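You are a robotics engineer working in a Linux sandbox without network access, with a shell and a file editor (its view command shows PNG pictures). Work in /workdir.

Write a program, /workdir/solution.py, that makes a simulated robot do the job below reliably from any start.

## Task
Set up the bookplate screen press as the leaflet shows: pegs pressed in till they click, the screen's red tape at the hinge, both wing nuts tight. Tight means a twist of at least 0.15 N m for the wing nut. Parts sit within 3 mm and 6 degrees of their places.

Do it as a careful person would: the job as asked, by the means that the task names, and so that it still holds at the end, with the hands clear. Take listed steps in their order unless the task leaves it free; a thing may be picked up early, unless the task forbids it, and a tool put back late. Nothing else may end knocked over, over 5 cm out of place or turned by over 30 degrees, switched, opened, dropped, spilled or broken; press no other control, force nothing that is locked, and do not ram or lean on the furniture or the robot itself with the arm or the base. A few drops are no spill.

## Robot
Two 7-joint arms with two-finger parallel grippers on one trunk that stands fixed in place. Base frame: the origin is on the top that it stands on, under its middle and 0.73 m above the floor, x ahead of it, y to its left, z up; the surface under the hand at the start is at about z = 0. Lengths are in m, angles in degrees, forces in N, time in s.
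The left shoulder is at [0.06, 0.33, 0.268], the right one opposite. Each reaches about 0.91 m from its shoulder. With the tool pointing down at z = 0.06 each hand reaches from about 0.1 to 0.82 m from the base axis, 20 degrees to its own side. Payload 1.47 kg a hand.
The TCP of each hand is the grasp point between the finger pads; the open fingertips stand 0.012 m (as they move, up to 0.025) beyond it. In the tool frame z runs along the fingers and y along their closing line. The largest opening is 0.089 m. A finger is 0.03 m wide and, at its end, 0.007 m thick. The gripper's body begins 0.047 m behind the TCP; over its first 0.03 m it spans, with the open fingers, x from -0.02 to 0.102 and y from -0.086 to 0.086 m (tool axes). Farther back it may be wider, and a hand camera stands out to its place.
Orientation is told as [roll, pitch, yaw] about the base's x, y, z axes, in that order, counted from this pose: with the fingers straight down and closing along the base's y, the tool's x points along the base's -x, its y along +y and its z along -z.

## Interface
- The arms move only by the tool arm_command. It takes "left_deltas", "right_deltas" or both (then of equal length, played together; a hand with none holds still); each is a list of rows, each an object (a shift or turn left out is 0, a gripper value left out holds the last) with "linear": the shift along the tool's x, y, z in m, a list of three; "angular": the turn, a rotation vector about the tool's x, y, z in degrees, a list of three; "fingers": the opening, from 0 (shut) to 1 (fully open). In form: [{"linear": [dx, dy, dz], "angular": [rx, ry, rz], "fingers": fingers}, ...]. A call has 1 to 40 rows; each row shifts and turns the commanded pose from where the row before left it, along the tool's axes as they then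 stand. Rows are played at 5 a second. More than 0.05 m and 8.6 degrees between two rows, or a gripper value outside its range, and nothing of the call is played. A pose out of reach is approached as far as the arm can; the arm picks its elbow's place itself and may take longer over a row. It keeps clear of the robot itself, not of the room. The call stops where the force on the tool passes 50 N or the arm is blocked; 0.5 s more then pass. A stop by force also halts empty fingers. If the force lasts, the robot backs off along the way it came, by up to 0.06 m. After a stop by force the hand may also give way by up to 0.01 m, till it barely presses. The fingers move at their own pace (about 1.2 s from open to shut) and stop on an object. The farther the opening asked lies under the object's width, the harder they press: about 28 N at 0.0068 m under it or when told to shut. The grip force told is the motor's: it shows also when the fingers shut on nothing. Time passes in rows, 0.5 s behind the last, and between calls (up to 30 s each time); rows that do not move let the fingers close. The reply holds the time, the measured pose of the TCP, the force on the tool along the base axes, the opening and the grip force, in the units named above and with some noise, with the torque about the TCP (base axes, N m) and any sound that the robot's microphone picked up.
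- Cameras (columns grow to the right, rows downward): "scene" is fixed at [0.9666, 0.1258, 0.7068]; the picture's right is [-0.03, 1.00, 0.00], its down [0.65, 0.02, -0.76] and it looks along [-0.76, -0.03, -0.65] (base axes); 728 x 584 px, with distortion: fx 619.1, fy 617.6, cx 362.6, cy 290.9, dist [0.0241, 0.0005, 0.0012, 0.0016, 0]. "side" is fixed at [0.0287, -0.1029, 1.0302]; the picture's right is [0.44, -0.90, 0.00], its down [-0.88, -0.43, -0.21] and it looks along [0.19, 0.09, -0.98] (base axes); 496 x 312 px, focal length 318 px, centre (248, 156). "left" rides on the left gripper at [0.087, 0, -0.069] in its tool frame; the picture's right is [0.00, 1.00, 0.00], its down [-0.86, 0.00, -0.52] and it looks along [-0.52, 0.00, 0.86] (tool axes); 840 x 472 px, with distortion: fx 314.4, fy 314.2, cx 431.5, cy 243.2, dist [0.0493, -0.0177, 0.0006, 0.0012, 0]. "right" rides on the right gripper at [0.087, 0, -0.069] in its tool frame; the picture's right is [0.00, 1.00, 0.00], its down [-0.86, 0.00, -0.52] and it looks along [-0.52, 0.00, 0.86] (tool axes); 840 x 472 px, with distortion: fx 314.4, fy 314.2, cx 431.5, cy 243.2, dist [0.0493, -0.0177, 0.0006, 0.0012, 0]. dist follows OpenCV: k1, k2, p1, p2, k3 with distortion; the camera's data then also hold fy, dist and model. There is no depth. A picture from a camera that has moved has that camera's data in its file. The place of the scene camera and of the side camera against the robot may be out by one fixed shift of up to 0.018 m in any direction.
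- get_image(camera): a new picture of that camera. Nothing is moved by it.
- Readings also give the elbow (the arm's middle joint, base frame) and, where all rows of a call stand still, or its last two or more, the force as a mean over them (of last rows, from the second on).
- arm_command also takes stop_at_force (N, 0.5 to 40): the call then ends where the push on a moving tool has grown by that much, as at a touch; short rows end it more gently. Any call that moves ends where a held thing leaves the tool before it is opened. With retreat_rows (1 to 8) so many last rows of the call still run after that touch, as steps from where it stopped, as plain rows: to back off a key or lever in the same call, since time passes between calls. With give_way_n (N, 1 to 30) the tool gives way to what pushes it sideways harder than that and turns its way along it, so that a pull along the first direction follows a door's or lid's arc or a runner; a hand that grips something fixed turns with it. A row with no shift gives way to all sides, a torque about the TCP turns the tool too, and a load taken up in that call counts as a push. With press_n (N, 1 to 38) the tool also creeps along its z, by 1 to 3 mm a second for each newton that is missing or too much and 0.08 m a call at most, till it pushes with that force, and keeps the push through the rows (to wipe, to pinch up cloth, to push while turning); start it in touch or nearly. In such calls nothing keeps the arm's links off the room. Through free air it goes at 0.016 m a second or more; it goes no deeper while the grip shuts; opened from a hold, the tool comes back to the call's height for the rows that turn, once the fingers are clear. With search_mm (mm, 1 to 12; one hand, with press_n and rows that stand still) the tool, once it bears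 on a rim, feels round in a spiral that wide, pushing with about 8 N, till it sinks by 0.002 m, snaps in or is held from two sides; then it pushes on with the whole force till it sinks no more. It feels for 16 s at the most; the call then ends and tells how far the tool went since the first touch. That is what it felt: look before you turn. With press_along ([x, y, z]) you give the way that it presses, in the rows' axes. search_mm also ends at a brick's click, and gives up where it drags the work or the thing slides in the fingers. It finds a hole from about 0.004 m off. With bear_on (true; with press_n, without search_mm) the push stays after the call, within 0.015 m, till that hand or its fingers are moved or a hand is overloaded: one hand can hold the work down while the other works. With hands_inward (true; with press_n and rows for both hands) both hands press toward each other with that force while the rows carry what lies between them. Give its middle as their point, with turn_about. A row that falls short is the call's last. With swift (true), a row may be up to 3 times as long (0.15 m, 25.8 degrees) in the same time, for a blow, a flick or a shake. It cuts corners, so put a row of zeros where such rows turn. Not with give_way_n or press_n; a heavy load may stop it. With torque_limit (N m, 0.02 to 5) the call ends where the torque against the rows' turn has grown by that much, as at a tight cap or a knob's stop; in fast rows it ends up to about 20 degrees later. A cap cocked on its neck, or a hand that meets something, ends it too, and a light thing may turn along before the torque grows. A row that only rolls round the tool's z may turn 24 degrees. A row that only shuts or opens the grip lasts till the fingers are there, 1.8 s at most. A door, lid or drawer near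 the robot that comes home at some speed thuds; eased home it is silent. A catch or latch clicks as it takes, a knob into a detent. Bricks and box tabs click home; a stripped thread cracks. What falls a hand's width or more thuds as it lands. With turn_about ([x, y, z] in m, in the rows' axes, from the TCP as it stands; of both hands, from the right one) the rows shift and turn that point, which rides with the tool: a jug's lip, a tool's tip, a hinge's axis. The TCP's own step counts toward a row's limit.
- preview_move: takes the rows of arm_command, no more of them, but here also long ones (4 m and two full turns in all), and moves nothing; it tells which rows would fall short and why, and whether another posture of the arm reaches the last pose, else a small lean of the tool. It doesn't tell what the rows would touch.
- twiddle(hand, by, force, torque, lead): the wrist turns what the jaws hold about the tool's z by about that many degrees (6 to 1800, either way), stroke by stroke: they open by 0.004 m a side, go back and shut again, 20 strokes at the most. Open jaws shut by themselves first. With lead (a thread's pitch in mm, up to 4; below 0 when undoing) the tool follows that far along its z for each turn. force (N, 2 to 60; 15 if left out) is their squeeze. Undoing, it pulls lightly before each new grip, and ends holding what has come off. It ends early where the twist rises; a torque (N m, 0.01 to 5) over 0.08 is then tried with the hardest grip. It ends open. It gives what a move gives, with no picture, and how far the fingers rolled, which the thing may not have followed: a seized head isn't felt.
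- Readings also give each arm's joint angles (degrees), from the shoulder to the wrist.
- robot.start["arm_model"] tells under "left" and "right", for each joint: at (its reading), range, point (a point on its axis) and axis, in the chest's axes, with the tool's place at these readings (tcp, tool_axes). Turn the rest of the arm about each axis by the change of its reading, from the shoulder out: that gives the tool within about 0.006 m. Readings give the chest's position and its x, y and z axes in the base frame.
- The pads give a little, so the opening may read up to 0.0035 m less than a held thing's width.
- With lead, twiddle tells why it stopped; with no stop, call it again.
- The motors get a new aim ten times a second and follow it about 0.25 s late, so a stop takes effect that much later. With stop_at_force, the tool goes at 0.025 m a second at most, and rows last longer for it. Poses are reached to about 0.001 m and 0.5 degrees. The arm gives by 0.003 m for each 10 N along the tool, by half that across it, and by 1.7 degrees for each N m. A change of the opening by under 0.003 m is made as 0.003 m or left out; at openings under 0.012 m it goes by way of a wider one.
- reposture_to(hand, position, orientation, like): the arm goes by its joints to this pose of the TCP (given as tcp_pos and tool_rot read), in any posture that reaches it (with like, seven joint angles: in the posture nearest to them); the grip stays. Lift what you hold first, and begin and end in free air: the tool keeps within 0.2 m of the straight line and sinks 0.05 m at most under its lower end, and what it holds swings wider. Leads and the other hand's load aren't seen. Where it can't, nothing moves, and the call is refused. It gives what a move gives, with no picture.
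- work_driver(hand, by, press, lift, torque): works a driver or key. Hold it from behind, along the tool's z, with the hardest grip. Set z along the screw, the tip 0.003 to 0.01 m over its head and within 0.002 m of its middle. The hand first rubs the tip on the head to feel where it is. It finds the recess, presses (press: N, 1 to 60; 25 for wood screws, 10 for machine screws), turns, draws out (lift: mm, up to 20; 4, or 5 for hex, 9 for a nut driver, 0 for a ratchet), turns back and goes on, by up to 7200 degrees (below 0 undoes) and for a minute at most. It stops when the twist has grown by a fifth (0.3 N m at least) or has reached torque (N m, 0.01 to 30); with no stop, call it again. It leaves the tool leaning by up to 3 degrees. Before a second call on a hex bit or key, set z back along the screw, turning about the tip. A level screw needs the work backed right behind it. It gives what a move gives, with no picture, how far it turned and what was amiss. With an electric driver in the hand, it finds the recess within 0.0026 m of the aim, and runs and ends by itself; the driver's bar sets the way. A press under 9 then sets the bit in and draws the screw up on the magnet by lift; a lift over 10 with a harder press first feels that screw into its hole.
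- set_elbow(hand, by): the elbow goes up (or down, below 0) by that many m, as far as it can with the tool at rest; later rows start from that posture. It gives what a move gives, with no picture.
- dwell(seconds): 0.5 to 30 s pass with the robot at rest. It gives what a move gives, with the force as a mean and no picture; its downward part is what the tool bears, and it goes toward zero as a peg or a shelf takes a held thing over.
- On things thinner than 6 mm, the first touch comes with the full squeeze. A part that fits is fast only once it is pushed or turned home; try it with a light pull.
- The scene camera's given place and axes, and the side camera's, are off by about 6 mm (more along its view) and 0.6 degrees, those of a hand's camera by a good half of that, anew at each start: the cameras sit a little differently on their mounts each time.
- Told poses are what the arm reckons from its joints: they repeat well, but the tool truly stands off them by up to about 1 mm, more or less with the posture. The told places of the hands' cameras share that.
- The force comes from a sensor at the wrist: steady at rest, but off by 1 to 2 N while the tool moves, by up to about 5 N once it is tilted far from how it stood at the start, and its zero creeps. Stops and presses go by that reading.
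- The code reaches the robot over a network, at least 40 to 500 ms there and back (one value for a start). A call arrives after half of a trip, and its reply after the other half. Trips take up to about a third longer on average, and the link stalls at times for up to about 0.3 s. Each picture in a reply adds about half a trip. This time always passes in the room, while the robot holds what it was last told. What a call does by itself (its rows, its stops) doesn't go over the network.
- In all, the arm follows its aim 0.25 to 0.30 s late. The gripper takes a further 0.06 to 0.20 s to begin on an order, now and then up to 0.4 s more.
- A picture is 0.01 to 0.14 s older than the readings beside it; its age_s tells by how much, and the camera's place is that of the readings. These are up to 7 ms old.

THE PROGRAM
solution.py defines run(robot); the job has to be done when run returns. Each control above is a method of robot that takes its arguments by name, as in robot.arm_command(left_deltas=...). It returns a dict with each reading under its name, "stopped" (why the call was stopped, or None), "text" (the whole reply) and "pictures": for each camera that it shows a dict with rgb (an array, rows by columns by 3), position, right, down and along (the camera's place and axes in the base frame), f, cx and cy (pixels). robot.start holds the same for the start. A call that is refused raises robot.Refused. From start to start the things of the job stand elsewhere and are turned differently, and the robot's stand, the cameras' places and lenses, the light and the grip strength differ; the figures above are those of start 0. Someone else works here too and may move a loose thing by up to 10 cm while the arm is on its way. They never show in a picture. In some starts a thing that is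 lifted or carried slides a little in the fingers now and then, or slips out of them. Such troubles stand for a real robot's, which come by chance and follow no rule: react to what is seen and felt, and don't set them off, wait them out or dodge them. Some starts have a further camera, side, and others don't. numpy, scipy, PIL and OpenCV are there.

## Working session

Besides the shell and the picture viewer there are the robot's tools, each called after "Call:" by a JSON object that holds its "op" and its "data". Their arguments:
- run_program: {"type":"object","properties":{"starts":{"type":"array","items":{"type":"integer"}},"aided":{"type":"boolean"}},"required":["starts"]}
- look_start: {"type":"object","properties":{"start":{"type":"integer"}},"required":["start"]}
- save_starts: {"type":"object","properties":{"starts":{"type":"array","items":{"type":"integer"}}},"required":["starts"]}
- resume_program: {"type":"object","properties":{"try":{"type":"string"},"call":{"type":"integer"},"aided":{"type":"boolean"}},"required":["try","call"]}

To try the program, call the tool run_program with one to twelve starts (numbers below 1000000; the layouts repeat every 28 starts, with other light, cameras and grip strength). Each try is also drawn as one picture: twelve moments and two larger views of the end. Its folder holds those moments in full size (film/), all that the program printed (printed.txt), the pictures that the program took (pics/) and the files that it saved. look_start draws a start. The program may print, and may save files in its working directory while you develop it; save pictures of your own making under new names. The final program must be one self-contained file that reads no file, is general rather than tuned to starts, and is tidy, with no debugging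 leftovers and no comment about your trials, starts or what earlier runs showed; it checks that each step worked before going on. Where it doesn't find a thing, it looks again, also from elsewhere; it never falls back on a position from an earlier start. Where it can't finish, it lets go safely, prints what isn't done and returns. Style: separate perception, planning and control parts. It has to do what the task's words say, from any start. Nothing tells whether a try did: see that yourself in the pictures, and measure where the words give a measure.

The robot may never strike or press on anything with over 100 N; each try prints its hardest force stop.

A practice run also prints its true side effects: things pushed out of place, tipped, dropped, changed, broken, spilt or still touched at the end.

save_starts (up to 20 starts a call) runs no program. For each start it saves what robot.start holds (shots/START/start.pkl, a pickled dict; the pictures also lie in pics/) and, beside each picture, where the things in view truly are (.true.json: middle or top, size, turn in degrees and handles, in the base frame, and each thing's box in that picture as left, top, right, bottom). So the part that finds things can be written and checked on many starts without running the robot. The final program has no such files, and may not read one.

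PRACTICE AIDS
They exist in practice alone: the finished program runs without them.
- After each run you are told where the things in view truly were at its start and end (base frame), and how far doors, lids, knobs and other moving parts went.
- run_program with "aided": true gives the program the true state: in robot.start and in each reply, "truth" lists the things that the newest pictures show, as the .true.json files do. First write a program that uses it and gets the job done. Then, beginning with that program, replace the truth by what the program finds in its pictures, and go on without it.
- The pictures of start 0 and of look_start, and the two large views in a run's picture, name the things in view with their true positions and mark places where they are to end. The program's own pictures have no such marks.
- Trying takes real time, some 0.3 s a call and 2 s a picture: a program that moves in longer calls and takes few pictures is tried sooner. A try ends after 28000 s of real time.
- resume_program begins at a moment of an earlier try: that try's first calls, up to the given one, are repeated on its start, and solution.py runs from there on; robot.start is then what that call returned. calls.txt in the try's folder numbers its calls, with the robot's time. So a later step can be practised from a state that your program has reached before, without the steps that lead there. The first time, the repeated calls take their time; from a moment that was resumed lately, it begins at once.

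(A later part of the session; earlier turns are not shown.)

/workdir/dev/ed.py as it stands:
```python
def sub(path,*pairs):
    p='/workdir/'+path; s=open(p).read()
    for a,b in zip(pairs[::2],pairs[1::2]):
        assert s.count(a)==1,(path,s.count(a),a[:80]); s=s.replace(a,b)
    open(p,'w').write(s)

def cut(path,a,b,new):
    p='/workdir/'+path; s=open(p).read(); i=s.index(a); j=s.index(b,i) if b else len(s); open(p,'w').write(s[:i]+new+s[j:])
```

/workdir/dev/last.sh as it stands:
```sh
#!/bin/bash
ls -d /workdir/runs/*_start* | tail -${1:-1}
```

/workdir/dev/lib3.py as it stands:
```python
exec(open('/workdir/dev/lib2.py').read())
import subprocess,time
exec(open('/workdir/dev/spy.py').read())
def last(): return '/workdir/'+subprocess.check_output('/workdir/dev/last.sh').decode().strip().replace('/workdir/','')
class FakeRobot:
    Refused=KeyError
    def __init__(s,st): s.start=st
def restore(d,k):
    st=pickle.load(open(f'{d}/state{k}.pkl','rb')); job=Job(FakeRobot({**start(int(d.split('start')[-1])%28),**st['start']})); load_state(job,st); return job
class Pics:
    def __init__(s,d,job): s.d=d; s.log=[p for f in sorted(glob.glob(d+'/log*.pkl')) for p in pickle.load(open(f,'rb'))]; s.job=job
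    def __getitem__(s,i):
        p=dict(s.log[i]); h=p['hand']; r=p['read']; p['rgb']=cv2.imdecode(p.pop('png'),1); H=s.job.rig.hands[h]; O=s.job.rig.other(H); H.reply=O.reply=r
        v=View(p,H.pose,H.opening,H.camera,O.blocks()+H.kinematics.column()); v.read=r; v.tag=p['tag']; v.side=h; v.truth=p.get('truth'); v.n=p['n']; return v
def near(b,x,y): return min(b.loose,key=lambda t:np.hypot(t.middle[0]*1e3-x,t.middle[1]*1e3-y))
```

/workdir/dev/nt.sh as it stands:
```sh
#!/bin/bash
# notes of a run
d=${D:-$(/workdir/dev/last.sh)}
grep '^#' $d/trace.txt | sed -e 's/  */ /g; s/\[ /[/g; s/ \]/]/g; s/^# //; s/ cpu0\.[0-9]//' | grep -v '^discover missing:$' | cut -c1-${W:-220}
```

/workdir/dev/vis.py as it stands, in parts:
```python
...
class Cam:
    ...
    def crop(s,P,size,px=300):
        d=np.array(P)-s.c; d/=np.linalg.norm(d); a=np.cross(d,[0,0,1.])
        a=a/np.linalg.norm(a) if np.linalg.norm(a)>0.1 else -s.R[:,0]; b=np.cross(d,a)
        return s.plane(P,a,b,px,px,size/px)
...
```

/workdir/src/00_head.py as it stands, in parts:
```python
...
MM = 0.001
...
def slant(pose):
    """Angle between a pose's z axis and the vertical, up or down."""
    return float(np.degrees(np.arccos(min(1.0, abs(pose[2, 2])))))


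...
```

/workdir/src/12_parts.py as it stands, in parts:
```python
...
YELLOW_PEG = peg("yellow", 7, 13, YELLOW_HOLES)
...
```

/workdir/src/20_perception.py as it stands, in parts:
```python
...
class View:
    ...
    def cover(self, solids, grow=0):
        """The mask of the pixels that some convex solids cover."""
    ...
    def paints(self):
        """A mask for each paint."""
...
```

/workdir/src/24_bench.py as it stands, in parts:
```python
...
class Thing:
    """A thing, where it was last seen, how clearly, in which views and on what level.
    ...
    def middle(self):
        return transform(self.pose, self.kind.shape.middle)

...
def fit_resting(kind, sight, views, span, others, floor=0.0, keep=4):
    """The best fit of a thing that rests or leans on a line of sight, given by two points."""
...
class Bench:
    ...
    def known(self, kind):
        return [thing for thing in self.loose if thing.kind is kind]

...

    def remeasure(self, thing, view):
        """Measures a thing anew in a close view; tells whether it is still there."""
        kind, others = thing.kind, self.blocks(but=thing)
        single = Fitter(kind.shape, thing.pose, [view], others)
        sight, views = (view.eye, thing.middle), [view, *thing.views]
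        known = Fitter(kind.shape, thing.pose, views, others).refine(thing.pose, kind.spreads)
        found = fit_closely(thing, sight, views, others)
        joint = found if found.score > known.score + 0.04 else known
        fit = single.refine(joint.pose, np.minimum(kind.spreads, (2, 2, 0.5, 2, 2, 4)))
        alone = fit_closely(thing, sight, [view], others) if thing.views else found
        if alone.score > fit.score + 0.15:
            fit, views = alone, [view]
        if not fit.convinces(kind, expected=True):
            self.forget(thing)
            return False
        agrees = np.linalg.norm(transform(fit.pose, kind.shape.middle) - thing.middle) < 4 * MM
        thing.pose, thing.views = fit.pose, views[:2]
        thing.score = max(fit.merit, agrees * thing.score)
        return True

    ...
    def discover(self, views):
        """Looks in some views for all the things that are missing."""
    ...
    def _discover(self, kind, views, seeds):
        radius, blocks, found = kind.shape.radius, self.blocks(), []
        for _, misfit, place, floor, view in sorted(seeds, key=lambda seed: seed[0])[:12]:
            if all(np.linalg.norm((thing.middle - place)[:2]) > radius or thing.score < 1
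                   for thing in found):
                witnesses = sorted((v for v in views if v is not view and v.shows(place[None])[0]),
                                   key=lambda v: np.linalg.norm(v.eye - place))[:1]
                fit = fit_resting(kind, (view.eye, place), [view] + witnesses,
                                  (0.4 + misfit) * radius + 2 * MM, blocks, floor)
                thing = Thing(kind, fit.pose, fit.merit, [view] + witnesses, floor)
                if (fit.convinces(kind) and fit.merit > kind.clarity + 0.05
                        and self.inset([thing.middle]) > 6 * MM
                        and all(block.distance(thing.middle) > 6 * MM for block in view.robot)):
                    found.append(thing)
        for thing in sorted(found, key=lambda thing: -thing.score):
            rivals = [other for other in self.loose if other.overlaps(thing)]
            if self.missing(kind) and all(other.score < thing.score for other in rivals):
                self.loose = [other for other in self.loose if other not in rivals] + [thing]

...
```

```bash
cd /workdir && grep -n '^#' runs/035_start220/trace.txt | cut -c1-190 | sed -n 20,95p
```

```text
81:# route 2 [15. 15.] [ 62.  12.   0. 113.  -0.  49.   0.] cpu0.0
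85:# route 2 [15. 15.] [ 69.  30.   0.  86. -12.  74. -48.] cpu0.0
89:# route 2 [15. 15.] [  52.   42.    0.   68.   13.   86. -142.] cpu0.0
93:# discover screen[494. 140.  10.]1.27 platen[177. 251.   6.]1.38 jaw[165.  26.   6.]1.24 jaw[167. 142.   5.]1.23 yellow peg[ 321. -434.   16.]1.22 yellow peg[ 321. -390.   16.]1.20 yellow
94:# route 2 [15. 15.] [ -54.  -50.    0.  151.    0.   79. -134.] cpu0.0
98:# route 2 [15. 15.] [-14.  -4.   0. 143.  -4.  37.  31.] cpu0.0
103:# remeasure wing nut True [-1.5  0.4  0.3][ 0.   0.  -0.7] sc0.70>0.84  TRUE d[ 0.2 -0.2  0.8] y-67.0 t0 cpu1.3
104:# discover  missing: cpu0.0
105:# STATE 0 call 77
106:# STEP 1 yellow peg 1
107:# PICK yellow peg [ 320.5 -434.2   15.7] right cost0.3 slant0 open28
108:# route 2 [15. 15.] [-22. -23.   0. 165.  -0.  38.   7.] cpu0.0
113:# remeasure yellow peg True [-0.1  0.2  0.4][-0.   0.1  1.4] sc1.22>1.22  TRUE d[ 0.4 -0.   0.1] y-91.0 t0 cpu0.4
114:# discover  missing: cpu0.0
121:# route 4 [15.  10.4] [ 31.  -3.  -0. 150.   0.  33.  30.] cpu0.0
128:# fit_load yellow peg v1 (False,) [-0.   0.1 -0.3][-0.2 -0.2 -0. ] TRUE d[-0.2 -0.2  0.2] y-57.0 t0 cpu0.2
129:# measure_board [ 0.4 -0.6 -0.1][-0.1  0.  -0.1] [ 457.3 -170.     0.6] h0.2 s0.1 e0.73 cpu0.2
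137:# lower limit5.0 above7.3 off[-0.3  0.4] F[-0.4 -0.7  5.5] click0 cpu0.0
144:# lower limit12.0 above4.7 off[-0.5 -0.1] F[-0.9  0.6 13.5] click0 cpu0.0
150:# lower limit40.0 above0.2 off[-0.8  0. ] F[ 2.3  1.4 14.4] click1 cpu0.0
158:# measure_board [ 0.  -0.2  0.7][-0.  0.  0.] [ 457.3 -170.2    0.7] h0.2 s0.0 e0.78 cpu0.2
159:# inspect yellow peg True [-0.2  0.   0. ][-0.5  0.   0. ] TRUE d[-0.  -0.5 -0.3] y-57.0 t0 cpu0.3
160:# STATE 1 call 118
161:# STEP 2 yellow peg 2
162:# PICK yellow peg [ 321.4 -390.    15.7] right cost0.3 slant15 open28
163:# route 4 [15. 15.] [-13. -11.  -0. 152.   1.  54.   2.] cpu0.0
171:# remeasure yellow peg True [-0.1 -0.   0.2][-0.1 -0.1 -1.9] sc1.20>1.20  TRUE d[ 0.2 -0.  -0. ] y-91.0 t0 cpu0.3
172:# discover  missing: cpu0.0
179:# route 4 [15.  10.4] [ 19.   0.  -0. 143.  11.  49.  26.] cpu0.0
183:# INJECT yellow peg [ 372.5 -195.8   73.5]
186:# STATE 1d call 136
187:# PRINT The yellow peg slipped out of the fingers over its place.
192:# measure_board [-0.1  0.6  0.6][-0.1 -0.   0.1] [ 457.2 -169.6    0.6] h0.3 s0.1 e0.73 cpu0.3
193:# inspect yellow peg False [0. 0. 0.][0. 0. 0.] TRUE d[  0.3 -12.1  -5.3] y174.0 t90 cpu0.3
194:# route 2 [15. 15.] [  23.  -16.    0.  153.   -5.   40. -133.] cpu0.0
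199:# measure_board [-0.1 -0.5  0.6][ 0.  -0.  -0.1] [ 457.1 -170.1    0.6] h0.2 s0.0 e0.77 cpu0.2
200:# inspect yellow peg False [0. 0. 0.][0. 0. 0.] TRUE d[  0.2 -12.4  -5.3] y174.0 t90 cpu0.3
201:# route 2 [15. 15.] [ 23. -16.  -0. 152.   7.  45.  78.] cpu0.0
206:# measure_board [0.2 0.1 0.4][-0.   0.  -0.1] [ 457.3 -169.9    0.4] h0.2 s0.0 e0.80 cpu0.2
207:# inspect yellow peg False [0. 0. 0.][0. 0. 0.] TRUE d[  0.4 -12.2  -5.3] y174.0 t90 cpu0.3
208:# route 2 [15. 15.] [ 23. -16.   0. 150.  -4.  49. -34.] cpu0.0
212:# measure_board [-0.1 -0.2  0.5][-0. -0. -0.] [ 457.1 -170.1    0.5] h0.2 s0.1 e0.85 cpu0.2
213:# inspect yellow peg False [0. 0. 0.][0. 0. 0.] TRUE d[  0.2 -12.3  -5.3] y174.0 t90 cpu0.2
214:# PRINT yellow peg 2: the yellow peg is not in its place
216:# route 2 [15. 15.] [ 17. -22.  -0. 147.   6.  54. -81.] cpu0.0
220:# discover yellow peg[ 340. -118.   36.]0.83 yellow peg[ 373. -183.   27.]0.77 missing:yellow peg cpu2.2
221:# route 2 [15. 15.] [ 32. -31.  -0. 156.   9.  48. 134.] cpu0.0
226:# forget yellow peg [ 339.6 -118.1   35.6] cpu0.0
227:# remeasure yellow peg True [-0.3  0.5  0.2][ 0.  -0.7  0. ] sc0.77>0.77  TRUE d[ 1.1 -0.1  0.3] y174.0 t90 cpu0.3
228:# discover yellow peg[ 367. -151.   36.]0.64 missing:yellow peg cpu2.1
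229:# route 2 [15. 15.] [ 27. -26.   0. 160.  -2.  42.  19.] cpu0.0
233:# remeasure yellow peg True [ 0.3  0.3 -0. ][0.2 1.7 0. ] sc0.77>0.77  TRUE d[ 0.7 -0.1  0.6] y174.0 t90 cpu0.4
234:# forget yellow peg [ 367.1 -150.9   35.6] cpu0.0
235:# discover yellow peg[ 376. -147.   36.]0.58 missing:yellow peg cpu2.2
236:# route 2 [15. 15.] [  24.   -8.   -0.  140.    5.   51. -127.] cpu0.0
241:# remeasure yellow peg True [-0.5  0.2 -0.2][0.1 1.  0. ] sc0.77>0.82  TRUE d[ 1.2 -0.3  0.8] y174.0 t90 cpu0.4
242:# remeasure yellow peg True [ -7.    2.6 -10.6][ 3.3 16.5 -0.4] sc0.58>0.94  TRUE d[-2.9  0.4  2.8] y-57.0 t0 cpu0.3
243:# discover  missing: cpu0.0
244:# PICK yellow peg [ 322.  -345.9   15.6] left cost0.6 slant30 open28
245:# route 2 [15. 15.] [ -54.  -50.   -0.  151.    0.   79. -134.] cpu0.0
249:# route 2 [15. 15.] [ 64.  42.   0.  88.  38.  32. 109.] cpu0.0
256:# remeasure yellow peg True [-0.4 -0.5 -0.4][ 0.2 -0.   3.3] sc1.11>1.11  TRUE d[-0.4 -0.4 -0.9] y-91.0 t0 cpu0.3
257:# discover  missing: cpu0.0
264:# route 4 [15.  10.4] [ 67.  32.  -0. 104. -45.  40. -79.] cpu0.0
271:# fit_load yellow peg v1 (False,) [0.1 0.1 0.8][ 0.4 -0.   0. ] TRUE d[ 0.8 -0.3  0.5] y11.0 t0 cpu0.2
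272:# measure_board [-1.2  0.5  0.6][-0.1  0.   0.1] [ 455.9 -169.6    0.6] h0.3 s0.1 e0.71 cpu0.2
283:# lower limit5.0 above13.3 off[-0.8 -2.1] F[ 0.3 -1.5  5.5] click0 cpu0.0
287:# fit_load yellow peg v1 (np.True_,) [-1.4 -3.5  0.8][ 6.1 -1.5  0. ] TRUE d[ 4.7 -0.3 -2.5] y11.0 t1 cpu0.1
292:# fit_load yellow peg v2 (np.True_,) [-1.5 -4.   0.8][ 5.2 -1.2  0. ] TRUE d[ 4.5 -0.  -2.7] y11.0 t1 cpu0.3
293:# measure_board [-0.2 -0.1  0.5][-0. -0.  0.] [ 455.8 -169.8    0.5] h0.3 s0.0 e0.67 cpu0.2
303:# lower limit5.0 above7.5 off[-0.1 -0.1] F[-0.8  0.6  7.4] click0 cpu0.0
308:# lower limit12.0 above7.5 off[-0.3  0.3] F[-0.5  0.8 13.5] click0 cpu0.0
317:# lower limit5.0 above7.7 off[-0.2  0.2] F[ 0.4 -0.2  6.7] click0 cpu0.0
322:# lower limit12.0 above7.5 off[-0.5  0.4] F[ 0.7 -0.4 12.7] click0 cpu0.0
331:# lower limit5.0 above7.7 off[-0.1  0.4] F[ 0.9 -0.6  5.1] click0 cpu0.0
337:# lower limit12.0 above7.7 off[-0.3  0.6] F[-0.2  0.6 13.3] click0 cpu0.0
```

```bash
cd /workdir && cat > /tmp/st.py <<'E'
import glob,re,numpy as np,collections
R=collections.defaultdict(list)
for f in sorted(glob.glob('runs/0[23]*_start*/trace.txt')):
    if int(f[5:8])<26: continue
    for l in open(f):
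        m=re.match(r'# remeasure (.*) True \[(.*?)\]\[(.*?)\] sc([\d.-]+)>([\d.-]+).*TRUE d\[(.*?)\]',l)
        if m:
            d=np.linalg.norm(np.fromstring(m[6],sep=' ')); s=np.linalg.norm(np.fromstring(m[2],sep=' '))
            if d>4: print(f[5:17],m[1],'moved%.0f'%s,m[4],m[5],'off%.0f'%d)
            else: R[m[1]].append(float(m[5]))
for k,v in R.items(): print(k,len(v),np.sort(v)[:10])
E
python3 /tmp/st.py
```

```text
026_start118 jaw moved5 1.04 1.17 off5
026_start119 spacer moved14 0.60 1.38 off230
033_start171 black peg moved15 0.00 1.07 off10
035_start207 black peg moved1 1.06 1.06 off7
035_start207 black peg moved1 0.00 0.90 off9
035_start220 yellow peg moved13 0.58 0.94 off4
035_start220 yellow peg moved9 0.99 0.64 off15
035_start220 yellow peg moved0 0.64 0.66 off15
035_start220 yellow peg moved12 0.90 0.58 off16
035_start220 yellow peg moved0 0.58 0.58 off16
035_start220 yellow peg moved3 0.75 0.75 off45
035_start220 yellow peg moved12 0.71 0.89 off5
035_start220 yellow peg moved9 0.94 0.65 off15
035_start220 yellow peg moved1 0.65 0.66 off15
035_start220 yellow peg moved4 0.83 0.83 off14
yellow peg 194 [0.77 0.77 0.77 0.78 0.79 0.79 0.81 0.82 0.82 0.82]
black peg 151 [0.68 0.7  0.78 0.79 0.8  0.86 0.86 0.86 0.87 0.92]
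platen 61 [1.33 1.34 1.35 1.35 1.37 1.37 1.38 1.38 1.38 1.38]
screen 48 [1.23 1.25 1.26 1.27 1.27 1.27 1.27 1.27 1.28 1.28]
jaw 188 [1.13 1.13 1.13 1.14 1.14 1.15 1.16 1.16 1.17 1.17]
spacer 492 [1.06 1.08 1.09 1.12 1.12 1.15 1.16 1.16 1.16 1.16]
wing nut 249 [0.6  0.64 0.65 0.7  0.7  0.72 0.74 0.77 0.77 0.77]
squeegee 62 [0.9  1.   1.03 1.03 1.03 1.03 1.06 1.07 1.08 1.08]
```

```bash
cd /workdir && D=runs/035_start220 W=170 dev/nt.sh | grep -v '^route\|^lower\|^measure_board\|^fit_load' | sed -n 36,110p; cat runs/035_start220/printed.txt | head -30
```

```text
remeasure yellow peg True [0.8 -0.8 0.][0. -0.2 -1.7] sc1.01>1.13 TRUE d[0.6 0.1 0.3] y-90.0 t0
inspect yellow peg True [0.2 -0. 0.][-0.2 0.2 -0.] TRUE d[0.3 -0.4 -0.3] y90.0 t2
STATE 2 call 523
STEP 3 yellow peg 3
forget yellow peg [369.1 -144.6 24.8]
PRINT yellow peg 3: no hand can bring the yellow peg from where it lies to its place
discover yellow peg[373. -196. 36.]0.99 missing: cpu2.3
PICK yellow peg [373. -195.6 35.6] left cost0.0 slant0 open28
remeasure yellow peg True [-8.7 0.8 -0.1][-0. -0.2 1.3] sc0.99>0.64 TRUE d[-7.6 0.2 13.5] y90.0 t2
remeasure yellow peg True [0.2 -0. -0.2][0. -0.4 -0.1] sc0.64>0.66 TRUE d[-7.4 0.2 13.3] y90.0 t2
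discover yellow peg[370. -164. 27.]0.86 missing:yellow peg cpu2.5
PRINT yellow peg 3: the fingers did not close on the yellow peg
forget yellow peg [364.6 -194.8 35.3]
remeasure yellow peg True [0.6 0.3 -0.2][0.1 -4.5 0.] sc0.86>0.86 TRUE d[0.1 0.5 0.1] y-166.0 t90
discover yellow peg[374. -189. 36.]0.82 missing:yellow peg cpu2.4
remeasure yellow peg True [-0.1 -0.1 0.][0.1 1.9 0.] sc0.86>0.86 TRUE d[0.2 0.6 0.] y-166.0 t90
forget yellow peg [374. -188.7 35.6]
discover missing:yellow peg cpu2.2
remeasure yellow peg True [0.2 -0.1 0.4][0.1 -0.5 0.] sc0.86>0.86 TRUE d[-0.1 0.9 -0.] y-166.0 t90
discover yellow peg[370. -197. 36.]0.77 missing:yellow peg cpu2.0
remeasure yellow peg True [-0.9 0.3 -0.9][0.1 2.1 0.] sc0.86>0.86 TRUE d[1. 0.2 0.2] y-166.0 t90
remeasure yellow peg True [-0.1 3.9 -10.7][7.3 12.9 1.1] sc0.77>0.89 TRUE d[-1.8 1.5 2.8] y90.0 t2
forget yellow peg [370.2 -193.5 24.8]
PRINT yellow peg 3: no hand can bring the yellow peg from where it lies to its place
discover yellow peg[370. -165. 27.]0.80 missing:yellow peg cpu2.3
discover yellow peg[374. -191. 36.]0.90 missing: cpu2.3
PICK yellow peg [374.2 -191. 35.6] left cost0.0 slant0 open28
remeasure yellow peg True [0.6 -11.6 0.][-0.1 -0.2 -1.7] sc0.90>0.58 TRUE d[2.9 -7.6 13.6] y90.0 t2
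remeasure yellow peg True [0. -0.2 0.2][-0.6 -0.5 -0.6] sc0.58>0.58 TRUE d[3. -7.7 13.8] y90.0 t2
discover yellow peg[369. -164. 27.]0.72 missing:yellow peg cpu2.2
PRINT yellow peg 3: the fingers did not close on the yellow peg
forget yellow peg [375. -202.7 35.8]
remeasure yellow peg True [-0.2 0.4 -0.5][0.3 -1.1 0.] sc0.72>0.78 TRUE d[0.1 0.2 0.2] y-166.0 t90
discover yellow peg[334. -119. 31.]0.75 missing:yellow peg cpu2.5
remeasure yellow peg True [-0.5 -0.1 0.2][0.2 1.9 -0.] sc0.78>0.82 TRUE d[0.5 0.4 0.1] y-166.0 t90
remeasure yellow peg True [2.5 -0.1 1.7][1.8 -10.8 0.8] sc0.75>0.75 TRUE d[-35.7 26.6 7.9] y-57.0 t0
discover yellow peg[371. -145. 36.]0.87 missing:yellow peg cpu2.2
forget yellow peg [370.7 -145.3 35.6]
discover yellow peg[377. -189. 36.]0.83 missing:yellow peg cpu2.3
remeasure yellow peg True [0.4 -0.4 -0.][0.2 0.2 0.] sc0.82>0.82 TRUE d[0.1 0.3 -0.4] y-166.0 t90
forget yellow peg [377.4 -188.7 35.7]
discover missing:yellow peg cpu1.8
remeasure yellow peg True [0.2 -0. 0.][-0. -0.7 0.] sc0.82>0.82 TRUE d[-0.1 0.3 -0.4] y-166.0 t90
discover yellow peg[376. -193. 36.]0.78 missing:yellow peg cpu2.2
discover missing:yellow peg cpu1.6
remeasure yellow peg True [-0.7 0.1 -0.1][0. -0.5 0.] sc0.82>0.82 TRUE d[0.6 0.3 -0.3] y-166.0 t90
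forget yellow peg [376.3 -192.5 35.6]
discover yellow peg[373. -198. 36.]0.70 missing:yellow peg cpu2.1
remeasure yellow peg True [0.2 0. 0.3][-0.2 2.8 -0.] sc0.82>0.82 TRUE d[0.3 0.5 -0.3] y-166.0 t90
remeasure yellow peg True [-1.9 5.9 -11.2][12.5 7.8 -1.5] sc0.70>0.94 TRUE d[-0.7 2.4 2.3] y90.0 t2
forget yellow peg [371.3 -192.6 24.3]
PRINT yellow peg 3: no hand can bring the yellow peg from where it lies to its place
discover yellow peg[370. -165. 27.]0.77 yellow peg[366. -193. 36.]0.81 missing:yellow peg cpu2.4
remeasure yellow peg True [0.3 0.3 0.3][0.1 1.7 -0.] sc0.77>0.77 TRUE d[0.4 0.1 0.2] y-166.0 t90
forget yellow peg [365.7 -193.3 35.6]
discover yellow peg[375. -197. 36.]0.74 missing:yellow peg cpu2.2
remeasure yellow peg True [-0.3 0.4 -0.5][0.1 1.5 -0.] sc0.77>0.79 TRUE d[0.8 -0.3 0.5] y-166.0 t90
forget yellow peg [375.2 -197.3 35.6]
discover yellow peg[337. -117. 31.]0.83 missing:yellow peg cpu2.2
forget yellow peg [337.3 -116.8 31.3]
discover missing:yellow peg cpu1.9
remeasure yellow peg True [-0.2 0. 0.4][-0. 0.4 0.] sc0.79>0.79 TRUE d[0.8 0.1 0.5] y-166.0 t90
discover yellow peg[376. -145. 36.]0.71 missing:yellow peg cpu2.1
remeasure yellow peg True [-0. -0.1 -0.3][-0. -1.4 0.] sc0.79>0.81 TRUE d[1. -0.2 0.4] y-166.0 t90
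remeasure yellow peg True [-7.1 0.2 -10.][0.8 18.3 2.9] sc0.71>0.89 TRUE d[-2.9 0.1 3.5] y-57.0 t0
forget yellow peg [369.1 -144.9 25.5]
PRINT yellow peg 3: no hand can bring the yellow peg from where it lies to its place
discover yellow peg[373. -195. 36.]0.94 missing: cpu2.1
PICK yellow peg [373.5 -195.2 35.6] left cost0.0 slant0 open28
remeasure yellow peg True [-8.6 -1.2 -0.2][-0. -0.2 1.3] sc0.94>0.65 TRUE d[-7.1 -1.4 13.4] y90.0 t2
remeasure yellow peg True [0.3 0. -0.5][-0. -0.4 -1.5] sc0.65>0.66 TRUE d[-6.8 -1.4 13.] y90.0 t2
discover yellow peg[369. -164. 27.]0.84 missing:yellow peg cpu2.5
PRINT yellow peg 3: the fingers did not close on the yellow peg
forget yellow peg [365.2 -196.4 35.]
remeasure yellow peg True [0.5 0.6 -0.7][0.1 -2.3 0.] sc0.84>0.84 TRUE d[0.3 0.4 0.3] y-166.0 t90
The yellow peg slipped out of the fingers over its place.
yellow peg 2: the yellow peg is not in its place
yellow peg 2: the yellow peg did not go into its place
yellow peg 3: no hand can bring the yellow peg from where it lies to its place
yellow peg 3: the fingers did not close on the yellow peg
yellow peg 3: no hand can bring the yellow peg from where it lies to its place
yellow peg 3: the fingers did not close on the yellow peg
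yellow peg 3: no hand can bring the yellow peg from where it lies to its place
yellow peg 3: no hand can bring the yellow peg from where it lies to its place
yellow peg 3: the fingers did not close on the yellow peg
yellow peg 3: no hand can bring the yellow peg from where it lies to its place
yellow peg 3: the left hand did not reach its goal
yellow peg 3: the left hand did not reach its goal
yellow peg 3: no hand can bring the yellow peg from where it lies to its place
yellow peg 3: no hand can bring the yellow peg from where it lies to its place
GAVE UP yellow peg 3
real 2303s cpu 203s
```

```bash
cd /workdir && sed -n 1,135p src/22_fit.py && grep -n "class View" -A95 src/20_perception.py
```

```text
class Sketch:
    """How a shape at some pose would look in a view, given the blocks that may hide it."""

    def __init__(self, view, shape, pose, others=()):
        self.view, self.shape, self.pose, self.others = view, shape, pose, others
        self.eye = transform(invert(pose), view.eye)
        drawn = shape.outline(self.eye)
        self.drawn = drawn[self._shown(shape.points[drawn])]
        self.points = transform(pose, shape.points[self.drawn])
        self.pixels = view.project(self.points)
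        ahead = view.project(self.points + MM * shape.tangents[self.drawn] @ pose[:3, :3].T)
        along = ahead - self.pixels
        lengths = np.linalg.norm(along, axis=1) + 1e-9
        self.along = along / lengths[:, None]
        self.across = self.along[:, ::-1] * (1, -1)
        self.weights = lengths / lengths.max(initial=1e-9)
        self.share = len(self.drawn) / max(1, len(drawn))

    def _shown(self, points):
        return self.view.shows(transform(self.pose, points), self.others)

    def _moved(self, points, shifts):
        """Pixels of some points, for each of several small shifts."""
        pixels = self.view.project(points + np.vstack([np.zeros(3), MM * np.eye(3)])[:, None])
        return pixels[0] + np.tensordot(shifts / MM, pixels[1:] - pixels[0], 1)

    def strokes(self):
        """The mask of the pixels along the outline."""
        ends = self.shape.tangents[self.drawn] @ self.pose[:3, :3].T * 3 * MM
        lines = self.view.project(np.stack([self.points - ends, self.points + ends], 1))
        return cv2.polylines(np.zeros(self.view.rgb.shape[:2], np.uint8), np.int32(lines * 8), False,
                             1, thickness=5, shift=3)

    def edge_match(self, shifts=np.zeros((1, 3)), edges=None):
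        """For each shift of the shape, how well its outline lies on edges of the picture."""
        if not len(self.points):
            return np.zeros(len(shifts))
        x, y = self.across.T
        wanted = np.c_[x * x - y * y, 2 * x * y] * (self.weights / self.weights.sum())[:, None]
        found = look_up(self.view.edges if edges is None else edges,
                        self._moved(self.points, shifts))
        return found.reshape(len(shifts), -1) @ wanted.ravel()

    def paint_match(self, shifts=np.zeros((1, 3))):
        """For each shift of the shape, the share of its surface that has the right colour."""
        total, count = np.zeros(len(shifts)), 0
        for paint, dabs in self.shape.dabs.items():
            dabs = dabs[~self.shape.hides(dabs, self.eye)]
            dabs = dabs[self._shown(dabs)]
            if len(dabs):
                pixels = self._moved(transform(self.pose, dabs), shifts)
                total += look_up(self.view.paints[paint], pixels).sum(1) / len(dabs) ** 0.5
                count += len(dabs) ** 0.5
        return total / max(1, count)

    def grey_around(self):
        """The share of a grey shape's close surroundings that is just as grey."""
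        view, greys = self.view, GREYS.intersection(self.shape.dabs)
        if not greys or not len(self.points):
            return 0.0
        step = self.across * 3 * MM * view.focus[0] / np.linalg.norm(self.eye - self.shape.middle)
        pixels = np.vstack([self.pixels + step, self.pixels - step])
        behind = transform(invert(self.pose), view.eye + view.rays(pixels))
        beside = ~self.shape.hides(behind, self.eye) * look_up(view.free, pixels[None])[0]
        grey = np.max([look_up(view.paints[paint], pixels[None])[0] for paint in greys], axis=0)
        return float(grey @ beside / max(1, beside.sum()))

    def edge_offsets(self, reach):
        """How far across the outline the picture's edge lies at each point, and how clear it is."""
        ticks = np.arange(-np.ceil(4 * reach) - 2, np.ceil(4 * reach) + 3) / 2
        lines = self.pixels[:, None] + self.across[:, None] * ticks[:, None]
        tones = sum(look_up(self.view.tones, lines + side * self.along[:, None])
                    for side in (-1, 0, 1)) / 3
        slopes, ticks = np.linalg.norm(tones[:, 2:] - tones[:, :-2], axis=2), ticks[1:-1]
        before, at, after, ticks = slopes[:, :-2], slopes[:, 1:-1], slopes[:, 2:], ticks[1:-1]
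        clear = at ** 2 / (at ** 2 + EDGE_STEP ** 2) * ((at >= before) & (at > after))
        best = (clear * at ** 0.3 * np.exp(-0.5 * (ticks / reach) ** 2)).argmax(1)
        before, at, after, clear = (rows[np.arange(len(best)), best]
                                    for rows in (before, at, after, clear))
        fraction = (after - before) / np.maximum(8 * at - 4 * (before + after), 1e-6)
        return ticks[best] + fraction, clear

    def equations(self, tries, reach):
        """How each of some poses moves the outline's points, how they should move, and weights."""
        moved = self.view.project([transform(pose, self.shape.points[self.drawn]) for pose in tries])
        offsets, clear = self.edge_offsets(reach)
        return (((moved - self.pixels) * self.across).sum(2).T, offsets,
                clear * self.weights * min(2, 150 / len(offsets)))


@dataclass
class Fit:
    """A pose of a shape with how well it agrees with the pictures.

    edge:   the match of its outline
    paint:  the share of its surface that has the right colour
    stray:  the share of its surroundings that could be taken for its surface
    share:  the share of it that shows
    """
    pose: np.ndarray
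    edge: float
    paint: float
    stray: float
    share: float

    @property
    def score(self):
        """Ranks the poses of one thing."""
        return (self.edge + 0.5 * self.paint) * min(1.0, 0.5 + self.share)

    @property
    def merit(self):
        """Ranks the places where a thing may be."""
        return (self.score - min(self.stray, 0.3)) * min(1.0, self.share + 0.2)

    @property
    def clarity(self):
        """The match of the outline, with credit for a colour that stands out."""
        return self.edge + 0.3 * max(0, self.paint - self.stray - 0.4)

    def convinces(self, kind, expected=False):
        """Whether a thing of that kind is there; colour counts for less where it is expected."""
        return (self.clarity > kind.clarity and self.paint > (0.05 if expected else 0.3)
                and self.share > 0.4)


class Fitter:
    """Fits a shape that is somewhere near a pose to some views, with blocks that may hide it."""

    def __init__(self, shape, near, views, blocks=(), span=10 * MM):
        self.shape, self.views, self.span = shape, views, span
        self.middle = transform(near, shape.middle)
        self.hiders = []
33:class View:
34-    """A picture of a hand camera with the geometry to measure in it.
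35-
36-    robot lists the blocks of the robot's other parts as they stood at that moment.
37-    """
38-
39-    def __init__(self, picture, tool, opening, camera, robot=()):
40-        self.rgb = picture["rgb"]
41-        axes = np.array([picture["right"], picture["down"], picture["along"]]).T
42-        self.told = rigid(Rotation.from_matrix(axes).as_matrix(), picture["position"])
43-        self.focus = np.array([picture["f"], picture.get("fy", picture["f"])])
44-        self.middle = np.array([picture["cx"], picture["cy"]])
45-        self.lens = np.array(picture.get("dist", np.zeros(5)), float)
46-        self.tool, self.opening, self.camera = tool, opening, camera
47-        self.robot = list(robot)
48-        self.remount(camera.mount)
49-
50-    def remount(self, mount):
51-        self.pose = self.told @ nudge(mount)
52-
53-    def carried_to(self, tool):
54-        """The same picture as if it had been taken with the tool at another pose."""
55-        view = copy.copy(self)
56-        view.pose, view.tool, view.robot = tool @ invert(self.tool) @ self.pose, tool, []
57-        return view
58-
59-    @property
60-    def eye(self):
61-        return self.pose[:3, 3]
62-
63-    def project(self, points):
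64-        local = (np.asarray(points) - self.eye) @ self.pose[:3, :3]
65-        flat = np.clip(local[..., :2] / np.maximum(local[..., 2:], MM), -30, 30)
66-        x, y = flat[..., 0], flat[..., 1]
67-        k1, k2, p1, p2, k3 = self.lens
68-        square = np.minimum(x * x + y * y, 3.0)
69-        radial = 1 + square * (k1 + square * (k2 + square * k3))
70-        bent = np.stack([x * radial + 2 * p1 * x * y + p2 * (square + 2 * x * x),
71-                         y * radial + 2 * p2 * x * y + p1 * (square + 2 * y * y)], -1)
72-        return bent * self.focus + self.middle
73-
74-    def rays(self, pixels):
75-        bent = (np.reshape(pixels, (-1, 1, 2)) - self.middle) / self.focus
76-        flat = cv2.undistortPoints(bent, np.eye(3), self.lens).reshape(-1, 2)
77-        return np.c_[flat, np.ones(len(flat))] @ self.pose[:3, :3].T
78-
79-    def ground(self, pixels, height):
80-        """Where the lines of sight of some pixels meet a level plane."""
81-        rays = self.rays(pixels)
82-        return self.eye + rays * ((height - self.eye[2]) / rays[:, 2:])
83-
84-    def sample(self, image, points):
85-        """Looks up a grid of points in an image of this view; outside it reads zero."""
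86-        return look_up(image, self.project(points))
87-
88-    def cover(self, solids, grow=0):
89-        """The mask of the pixels that some convex solids cover."""
90-        mask = np.zeros(self.rgb.shape[:2], np.uint8)
91-        shares = np.linspace(0, 1, 9)[:, None, None, None]
92-        for corners in solids:
93-            if len(corners) <= 8:
94-                corners = (corners * shares + corners[:, None] * (1 - shares)).reshape(-1, 3)
95-            corners = corners[(corners - self.eye) @ self.pose[:3, 2] > 0.01]
96-            if len(corners) > 2:
97-                hull = cv2.convexHull(np.int32(self.project(corners) * 8))
98-                cv2.fillConvexPoly(mask, hull, 1, shift=3)
99-        return cv2.dilate(mask, disc(grow)) if grow else mask
100-
101-    @cached_property
102-    def free(self):
103-        """The mask of the pixels that the own hand leaves free."""
104-        hand = finger_boxes(self.opening) + HAND_BOXES[:1]
105-        mask = 1 - self.cover([transform(self.tool, corners) for corners in hand], 3)
106-        return np.float32(np.pad(mask[3:-3, 3:-3], 3))
107-
108-    def shows(self, points, blocks=()):
109-        """Which points are in the picture and not hidden by the hand or by some blocks."""
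110-        if not len(points):
111-            return np.zeros(0, bool)
112-        shown = self.sample(self.free, points[None])[0] > 0.99
113-        for block in blocks:
114-            shown &= ~block.hides(points, self.eye)
115-        return shown
116-
117-    @cached_property
118-    def tones(self):
119-        """The picture, a little smoothed, with the dark tones spread out."""
120-        return cv2.GaussianBlur(np.float32(self.rgb / self.camera.white) ** 0.7, (0, 0), 0.6)
121-
122-    @cached_property
123-    def edges(self):
124-        """How sharp an edge runs through each pixel, as a vector at twice its normal's angle."""
125-        dx, dy = (cv2.Scharr(self.tones, -1, *order) / 32 for order in ((1, 0), (0, 1)))
126-        doubled = np.dstack([(dx * dx - dy * dy).sum(2), (2 * dx * dy).sum(2)])
127-        return doubled / (np.linalg.norm(doubled, axis=2, keepdims=True) + EDGE_STEP ** 2)
128-
```

```bash
cd /workdir && cat > /tmp/e1.py <<'E'
exec(open('/workdir/dev/ed.py').read())
sub('src/20_perception.py','''    @property
    def eye(self):''','''    def without(self, blocks):
        """The same picture with what some blocks cover left out of account."""
        view = copy.copy(self)
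        view.free = self.free * (1 - self.cover([block.corners for block in blocks]))
        return view

    @property
    def eye(self):''')
sub('src/24_bench.py','''    def remeasure(self, thing, view):
        """Measures a thing anew in a close view; tells whether it is still there."""
        kind, others = thing.kind, self.blocks(but=thing)
''','''    def unclaimed(self, view, kind, but=None):
        """A view in which no known thing of a kind can be taken for another one."""
        poses = [self.board @ part.pose for part in self.fitted if part.kind is kind]
        poses += [thing.pose for thing in self.known(kind) if thing.sure and thing is not but]
        blocks = [block for pose in poses for block in kind.shape.blocks(pose)]
        return view.without(blocks) if blocks else view

    def remeasure(self, thing, view):
        """Measures a thing anew in a close view; tells whether it is still there."""
        kind, others = thing.kind, self.blocks(but=thing)
        view = self.unclaimed(view, kind, but=thing)
''','''                fit = fit_resting(kind, (view.eye, place), [view] + witnesses,
                                  (0.4 + misfit) * radius + 2 * MM, blocks, floor)
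                thing = Thing(kind, fit.pose, fit.merit, [view] + witnesses, floor)
''','''                witnesses = [self.unclaimed(witness, kind) for witness in (view, *witnesses)]
                fit = fit_resting(kind, (view.eye, place), witnesses,
                                  (0.4 + misfit) * radius + 2 * MM, blocks, floor)
                thing = Thing(kind, fit.pose, fit.merit, witnesses, floor)
''')
E
python3 /tmp/e1.py; cat dev/lib2.py | head -30; ls runs/035_start220/*.pkl; grep -n "paints" -B2 -A28 src/20_perception.py | sed -n 1,60p
```

```text
exec(open('/workdir/dev/lib.py').read())
CAL=pickle.load(open('/workdir/dev/cal.pkl','rb'))
def cviews(d):
    cams={h:Camera(*CAL[(d,h)][:2]) for h in('left','right') if (d,h) in CAL}
    ok=set(cams); cams={h:cams.get(h,Camera()) for h in('left','right')}
    V,_=views(d,cams); return [v for v in V if v.side in ok]
def facing(v,P,size,px):
    d=np.array(P)-v.eye; d/=np.linalg.norm(d); a=np.cross(d,[0,0,1.])
    a=a/np.linalg.norm(a) if np.linalg.norm(a)>0.1 else -v.pose[:3,0]; b=np.cross(d,a)
    t=(np.arange(px)-(px-1)/2)*size/px
    return np.array(P)+t[None,:,None]*a+t[:,None,None]*b
def crop(v,P,size,px,im=None):
    return np.clip(v.sample(v.rgb if im is None else im,facing(v,P,size,px)),0,255).astype(np.uint8)
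def alltruth(V):
    T={}
    for v in V:
        for t in v.truth: T.setdefault((t['name'],tuple(np.round(np.array(t['centre'][:2])/.008))),t)
    out=[]
    for t in T.values():
        if not any(o['name']==t['name'] and np.linalg.norm(np.subtract(o['centre'],t['centre']))<.006 for o in out): out.append(t)
    return out
def overlay(v,shape,pose,size,px,others=(),P=None,dots=True):
    P=transform(pose,shape.middle) if P is None else np.array(P); g=facing(v,P,size,px); im=np.clip(cv2.remap(np.float32(v.rgb*(190/v.camera.white)),np.float32(v.project(g)),None,cv2.INTER_CUBIC),0,255).astype(np.uint8)
    if not dots: return im
    sk=Sketch(v,shape,pose,others); a=(g[0,1]-g[0,0]); b=(g[1,0]-g[0,0]); d=P-v.eye; Q=sk.points-v.eye; Q=Q*((d@d)/(Q@d))[:,None]-d
    uv=np.c_[Q@a/(a@a),Q@b/(b@b)]+(px-1)/2
    for p in uv: cv2.circle(im,tuple(np.int32(p*16).tolist()),10,(0,255,0),-1,cv2.LINE_AA,4)
    return im
def partviews(d):
    G={}
runs/035_start220/log00.pkl
runs/035_start220/log01.pkl
runs/035_start220/log02.pkl
runs/035_start220/state0.pkl
runs/035_start220/state1.pkl
runs/035_start220/state1d.pkl
runs/035_start220/state2.pkl
134-
135-    @cached_property
136:    def paints(self):
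137-        """A mask for each paint."""
138-        balanced = cv2.GaussianBlur(np.float32(self.rgb / self.camera.white), (0, 0), 0.7)
139-        hue, saturation, value = cv2.split(cv2.cvtColor(balanced, cv2.COLOR_RGB2HSV))
140-        return {name: np.uint8(((hue - hues[0]) % 360 <= hues[1] - hues[0])
141-                                 & (saturations[0] <= saturation) & (saturation <= saturations[1])
142-                                 & (values[0] <= value) & (value <= values[1]))
143-                for name, (hues, saturations, values) in PAINTS.items()}
144-
145-
146-def look_up(image, pixels):
147-    """Reads an image at a grid of pixels; outside it reads zero."""
148-    return cv2.remap(np.asarray(image, np.float32), np.float32(pixels), None, cv2.INTER_LINEAR)
149-
150-
151-def disc(radius):
152-    return cv2.getStructuringElement(cv2.MORPH_ELLIPSE, (2 * radius + 1,) * 2)
153-
154-
155-def level_grid(middle, half, pitch):
156-    """A level, square grid of points; rows run along x, columns along y."""
157-    ticks = np.arange(-round(half / pitch), round(half / pitch) + 1) * pitch
158-    x, y = np.meshgrid(ticks, ticks, indexing="ij")
159-    return np.stack([x, y, 0 * x], -1) + middle
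160-
161-
162-def ring_match(view, grid, pitch):
163-    """How well the surroundings of each grid point look like one of the board's printed rings."""
164-    radii = np.linalg.norm(level_grid(np.zeros(3), 12 * MM, pitch), axis=2)
```

```bash
cd /workdir && export OMP_NUM_THREADS=1 && cat > /tmp/t1.py <<'E'
exec(open('/workdir/dev/lib3.py').read())
np.set_printoptions(precision=1,suppress=True)
d='runs/035_start220'
for k,tag in ((1,'yellow peg 2'),(2,'yellow peg 3')):
    job=restore(d,k); P=Pics(d,job); b=job.bench
    idx=[i for i,p in enumerate(P.log) if p['tag']==tag]
    idx=idx[1:9] if k==1 else idx[:60:3]
    base=[t for t in b.loose if not (t.kind is YELLOW_PEG and (t.middle[1]>-0.3 or abs(t.middle[1]+.39)<.01))]
    b.fallen.add(YELLOW_PEG)
    for i in idx:
        v=P[i]; b.loose=list(base); b.discover([v])
        T=[np.array(t['centre'])*1e3 for t in v.truth if 'yellow' in t['name'] and t.get('tilt',0)>45]
        print(k,i,[(t.middle*1e3,round(t.score,2),round(slant(t.pose))) for t in b.loose if t not in base],T)
    th=[t for t in b.loose if t not in base]
E
python3 /tmp/t1.py 2>&1 | sed 's/array//g; s/np.float[0-9]*//g'
```

```text
1 22 [(([ 373.2, -173.2,   26.8]), (0.55), 90)] [([ 372., -183.,   27.])]
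1 23 [(([ 372.7, -183.3,   26.8]), (0.85), 90), (([ 331.1, -123.9,   40.1]), (0.64), 14)] [([ 372., -183.,   27.])]
1 24 [(([ 372.6, -182.8,   26.8]), (0.71), 90)] [([ 372., -183.,   27.])]
1 25 [(([ 372.2, -183.1,   26.7]), (0.83), 90), (([ 343.3, -116.2,   37.5]), (0.68), 18)] [([ 372., -183.,   27.])]
1 26 [(([ 339.6, -118.1,   35.6]), (0.83), 0), (([ 372.7, -183.2,   26.8]), (0.77), 90)] [([ 372., -183.,   27.])]
1 27 [(([ 373.3, -183. ,   26.9]), (0.76), 90)] [([ 372., -183.,   27.])]
1 28 [(([ 372.7, -183. ,   26.8]), (0.75), 90)] [([ 372., -183.,   27.])]
1 29 [(([ 335.2, -117.1,   35.4]), (0.83), 0), (([ 373.4, -183.6,   26.8]), (0.82), 90)] [([ 372., -183.,   27.])]
2 40 [(([ 369.8, -164.4,   26.9]), (0.77), 90)] [([ 369., -165.,   27.])]
2 43 [(([ 369.2, -164.3,   26.9]), (0.81), 90)] [([ 369., -165.,   27.])]
2 46 [(([ 369.8, -164.8,   26.9]), (0.74), 90)] [([ 369., -165.,   27.])]
2 49 [(([ 369.2, -164.7,   26.9]), (0.75), 90), (([ 334. , -118.8,   31.4]), (0.75), 10)] [([ 369., -165.,   27.])]
2 52 [(([ 369. , -164.6,   26.9]), (0.72), 90)] [([ 369., -165.,   27.])]
2 55 [(([ 369.6, -164.7,   26.8]), (0.74), 90)] [([ 369., -165.,   27.])]
2 58 [(([ 369.3, -164.6,   26.8]), (0.72), 90)] [([ 369., -165.,   27.])]
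2 61 [(([ 367.1, -155.4,   26.8]), (0.71), 90)] [([ 369., -165.,   27.])]
2 64 [(([ 369.5, -163.8,   26.8]), (0.78), 90)] [([ 369., -165.,   27.])]
2 67 [(([ 368.8, -164.4,   26.9]), (0.71), 90)] [([ 369., -165.,   27.])]
2 70 [(([ 367.3, -155.5,   26.8]), (0.66), 90)] [([ 369., -165.,   27.])]
2 73 [] [([ 369., -165.,   27.])]
2 76 [] [([ 369., -165.,   27.])]
2 79 [] [([ 369., -165.,   27.])]
2 82 [] [([ 369., -165.,   27.])]
2 85 [] [([ 369., -165.,   27.])]
2 88 [] [([ 369., -165.,   27.])]
2 91 [(([ 361.6, -163.2,   30.6]), (0.56), 89)] [([ 369., -165.,   27.])]
2 94 [] [([ 369., -165.,   27.])]
2 97 [] [([ 369., -165.,   27.])]
```

```bash
cd /workdir && export OMP_NUM_THREADS=1 && cat > /tmp/t2.py <<'E'
exec(open('/workdir/dev/lib3.py').read())
d='runs/035_start220'
job=restore(d,1); P=Pics(d,job); b=job.bench
rows=[]
for i in (26,29,49,76):
    v=P[i]; c=(0.352,-0.15,0.025)
    a=crop(v,c,0.12,360); m=crop(v,c,0.12,360,np.dstack([v.paints['yellow']*255.]*3))
    rows.append(np.vstack([a,m]))
cv2.imwrite('/tmp/o.png',np.hstack(rows)[...,::-1])
E
python3 /tmp/t2.py; sed -n 1,32p src/20_perception.py; sed -n 1,81p src/10_shapes.py | grep -n "BOARD" -A12 | head -40
```

```text
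# ======================================================================================
# Perception
# ======================================================================================

EDGE_STEP = 0.03

# Ranges of hue, saturation and value, with the press board as white.
PAINTS = {"yellow": ((42, 62), (0.55, 1), (0.3, 9)),
          "black": ((0, 360), (0, 0.45), (0, 0.3)),
          "red": ((345, 372), (0.35, 1), (0.25, 9)),
          "teal": ((180, 205), (0.25, 1), (0.2, 9)),
          "blue": ((206, 235), (0.25, 1), (0.2, 9)),
          "white": ((0, 360), (0, 0.18), (0.55, 9)),
          "steel": ((0, 360), (0, 0.22), (0.25, 9)),
          "pine": ((30, 48), (0.25, 0.62), (0.7, 9)),
          "beech": ((17, 33), (0.35, 1), (0.15, 9)),
          "orange": ((17, 38), (0.62, 1), (0.2, 9))}
GREYS = {"black", "white", "steel"}


@dataclass
class Camera:
    """What is known of a hand camera beyond its told data.

    The mount is its offset from its told place (shift and rotation vector); white is the colour
    in which it shows the press board.
    """
    mount: np.ndarray = field(default_factory=lambda: np.zeros(6))
    white: np.ndarray = field(default_factory=lambda: np.full(3, 180.0))


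43:BOARD_TOP = 20 * MM
44-YELLOW_HOLES = np.array([(-85, 25, 20), (-85, -25, 20), (-122, 54, 20)]) * MM
45-BLACK_HOLES = np.array([(-187, 68, 20), (-187, -68, 20)]) * MM
46-RINGS = np.vstack([YELLOW_HOLES, BLACK_HOLES])
47-RING_RADIUS = 8.15 * MM
48-STUDS = np.array([(-32, 55, 0), (-32, -55, 0)]) * MM
49-SLOT = np.array([-132, -110, 20]) * MM
50-TABLE_TOP = box((-530, 270), (-610, 610), [0])
51-
52-
53-def board_shape():
54-    solids = [box((-212.2, 10.3), (-125.1, 105.2), (0, 19.9)),
55-              box((-65, -3), (-89, 89), (31, 34)),
--
70:BOARD = board_shape()
71-
72-# ---- The leaflet. Its frame lies under the middle of its lower edge; x points away from the press.
73-
74-LEAFLET_LEAN = turn("y", 30)
75-LEAFLET_HALF_WIDTH = 210 * MM
76-
77-
78-def leaflet_blocks(pose, half_width=LEAFLET_HALF_WIDTH):
79-    across = (-half_width / MM, half_width / MM)
80-    return [Block.around(pose @ LEAFLET_LEAN, box((0, 90), across, (0, 307))),
81-            Block.around(pose, box((0, 195), across, (0, 8)))]
```

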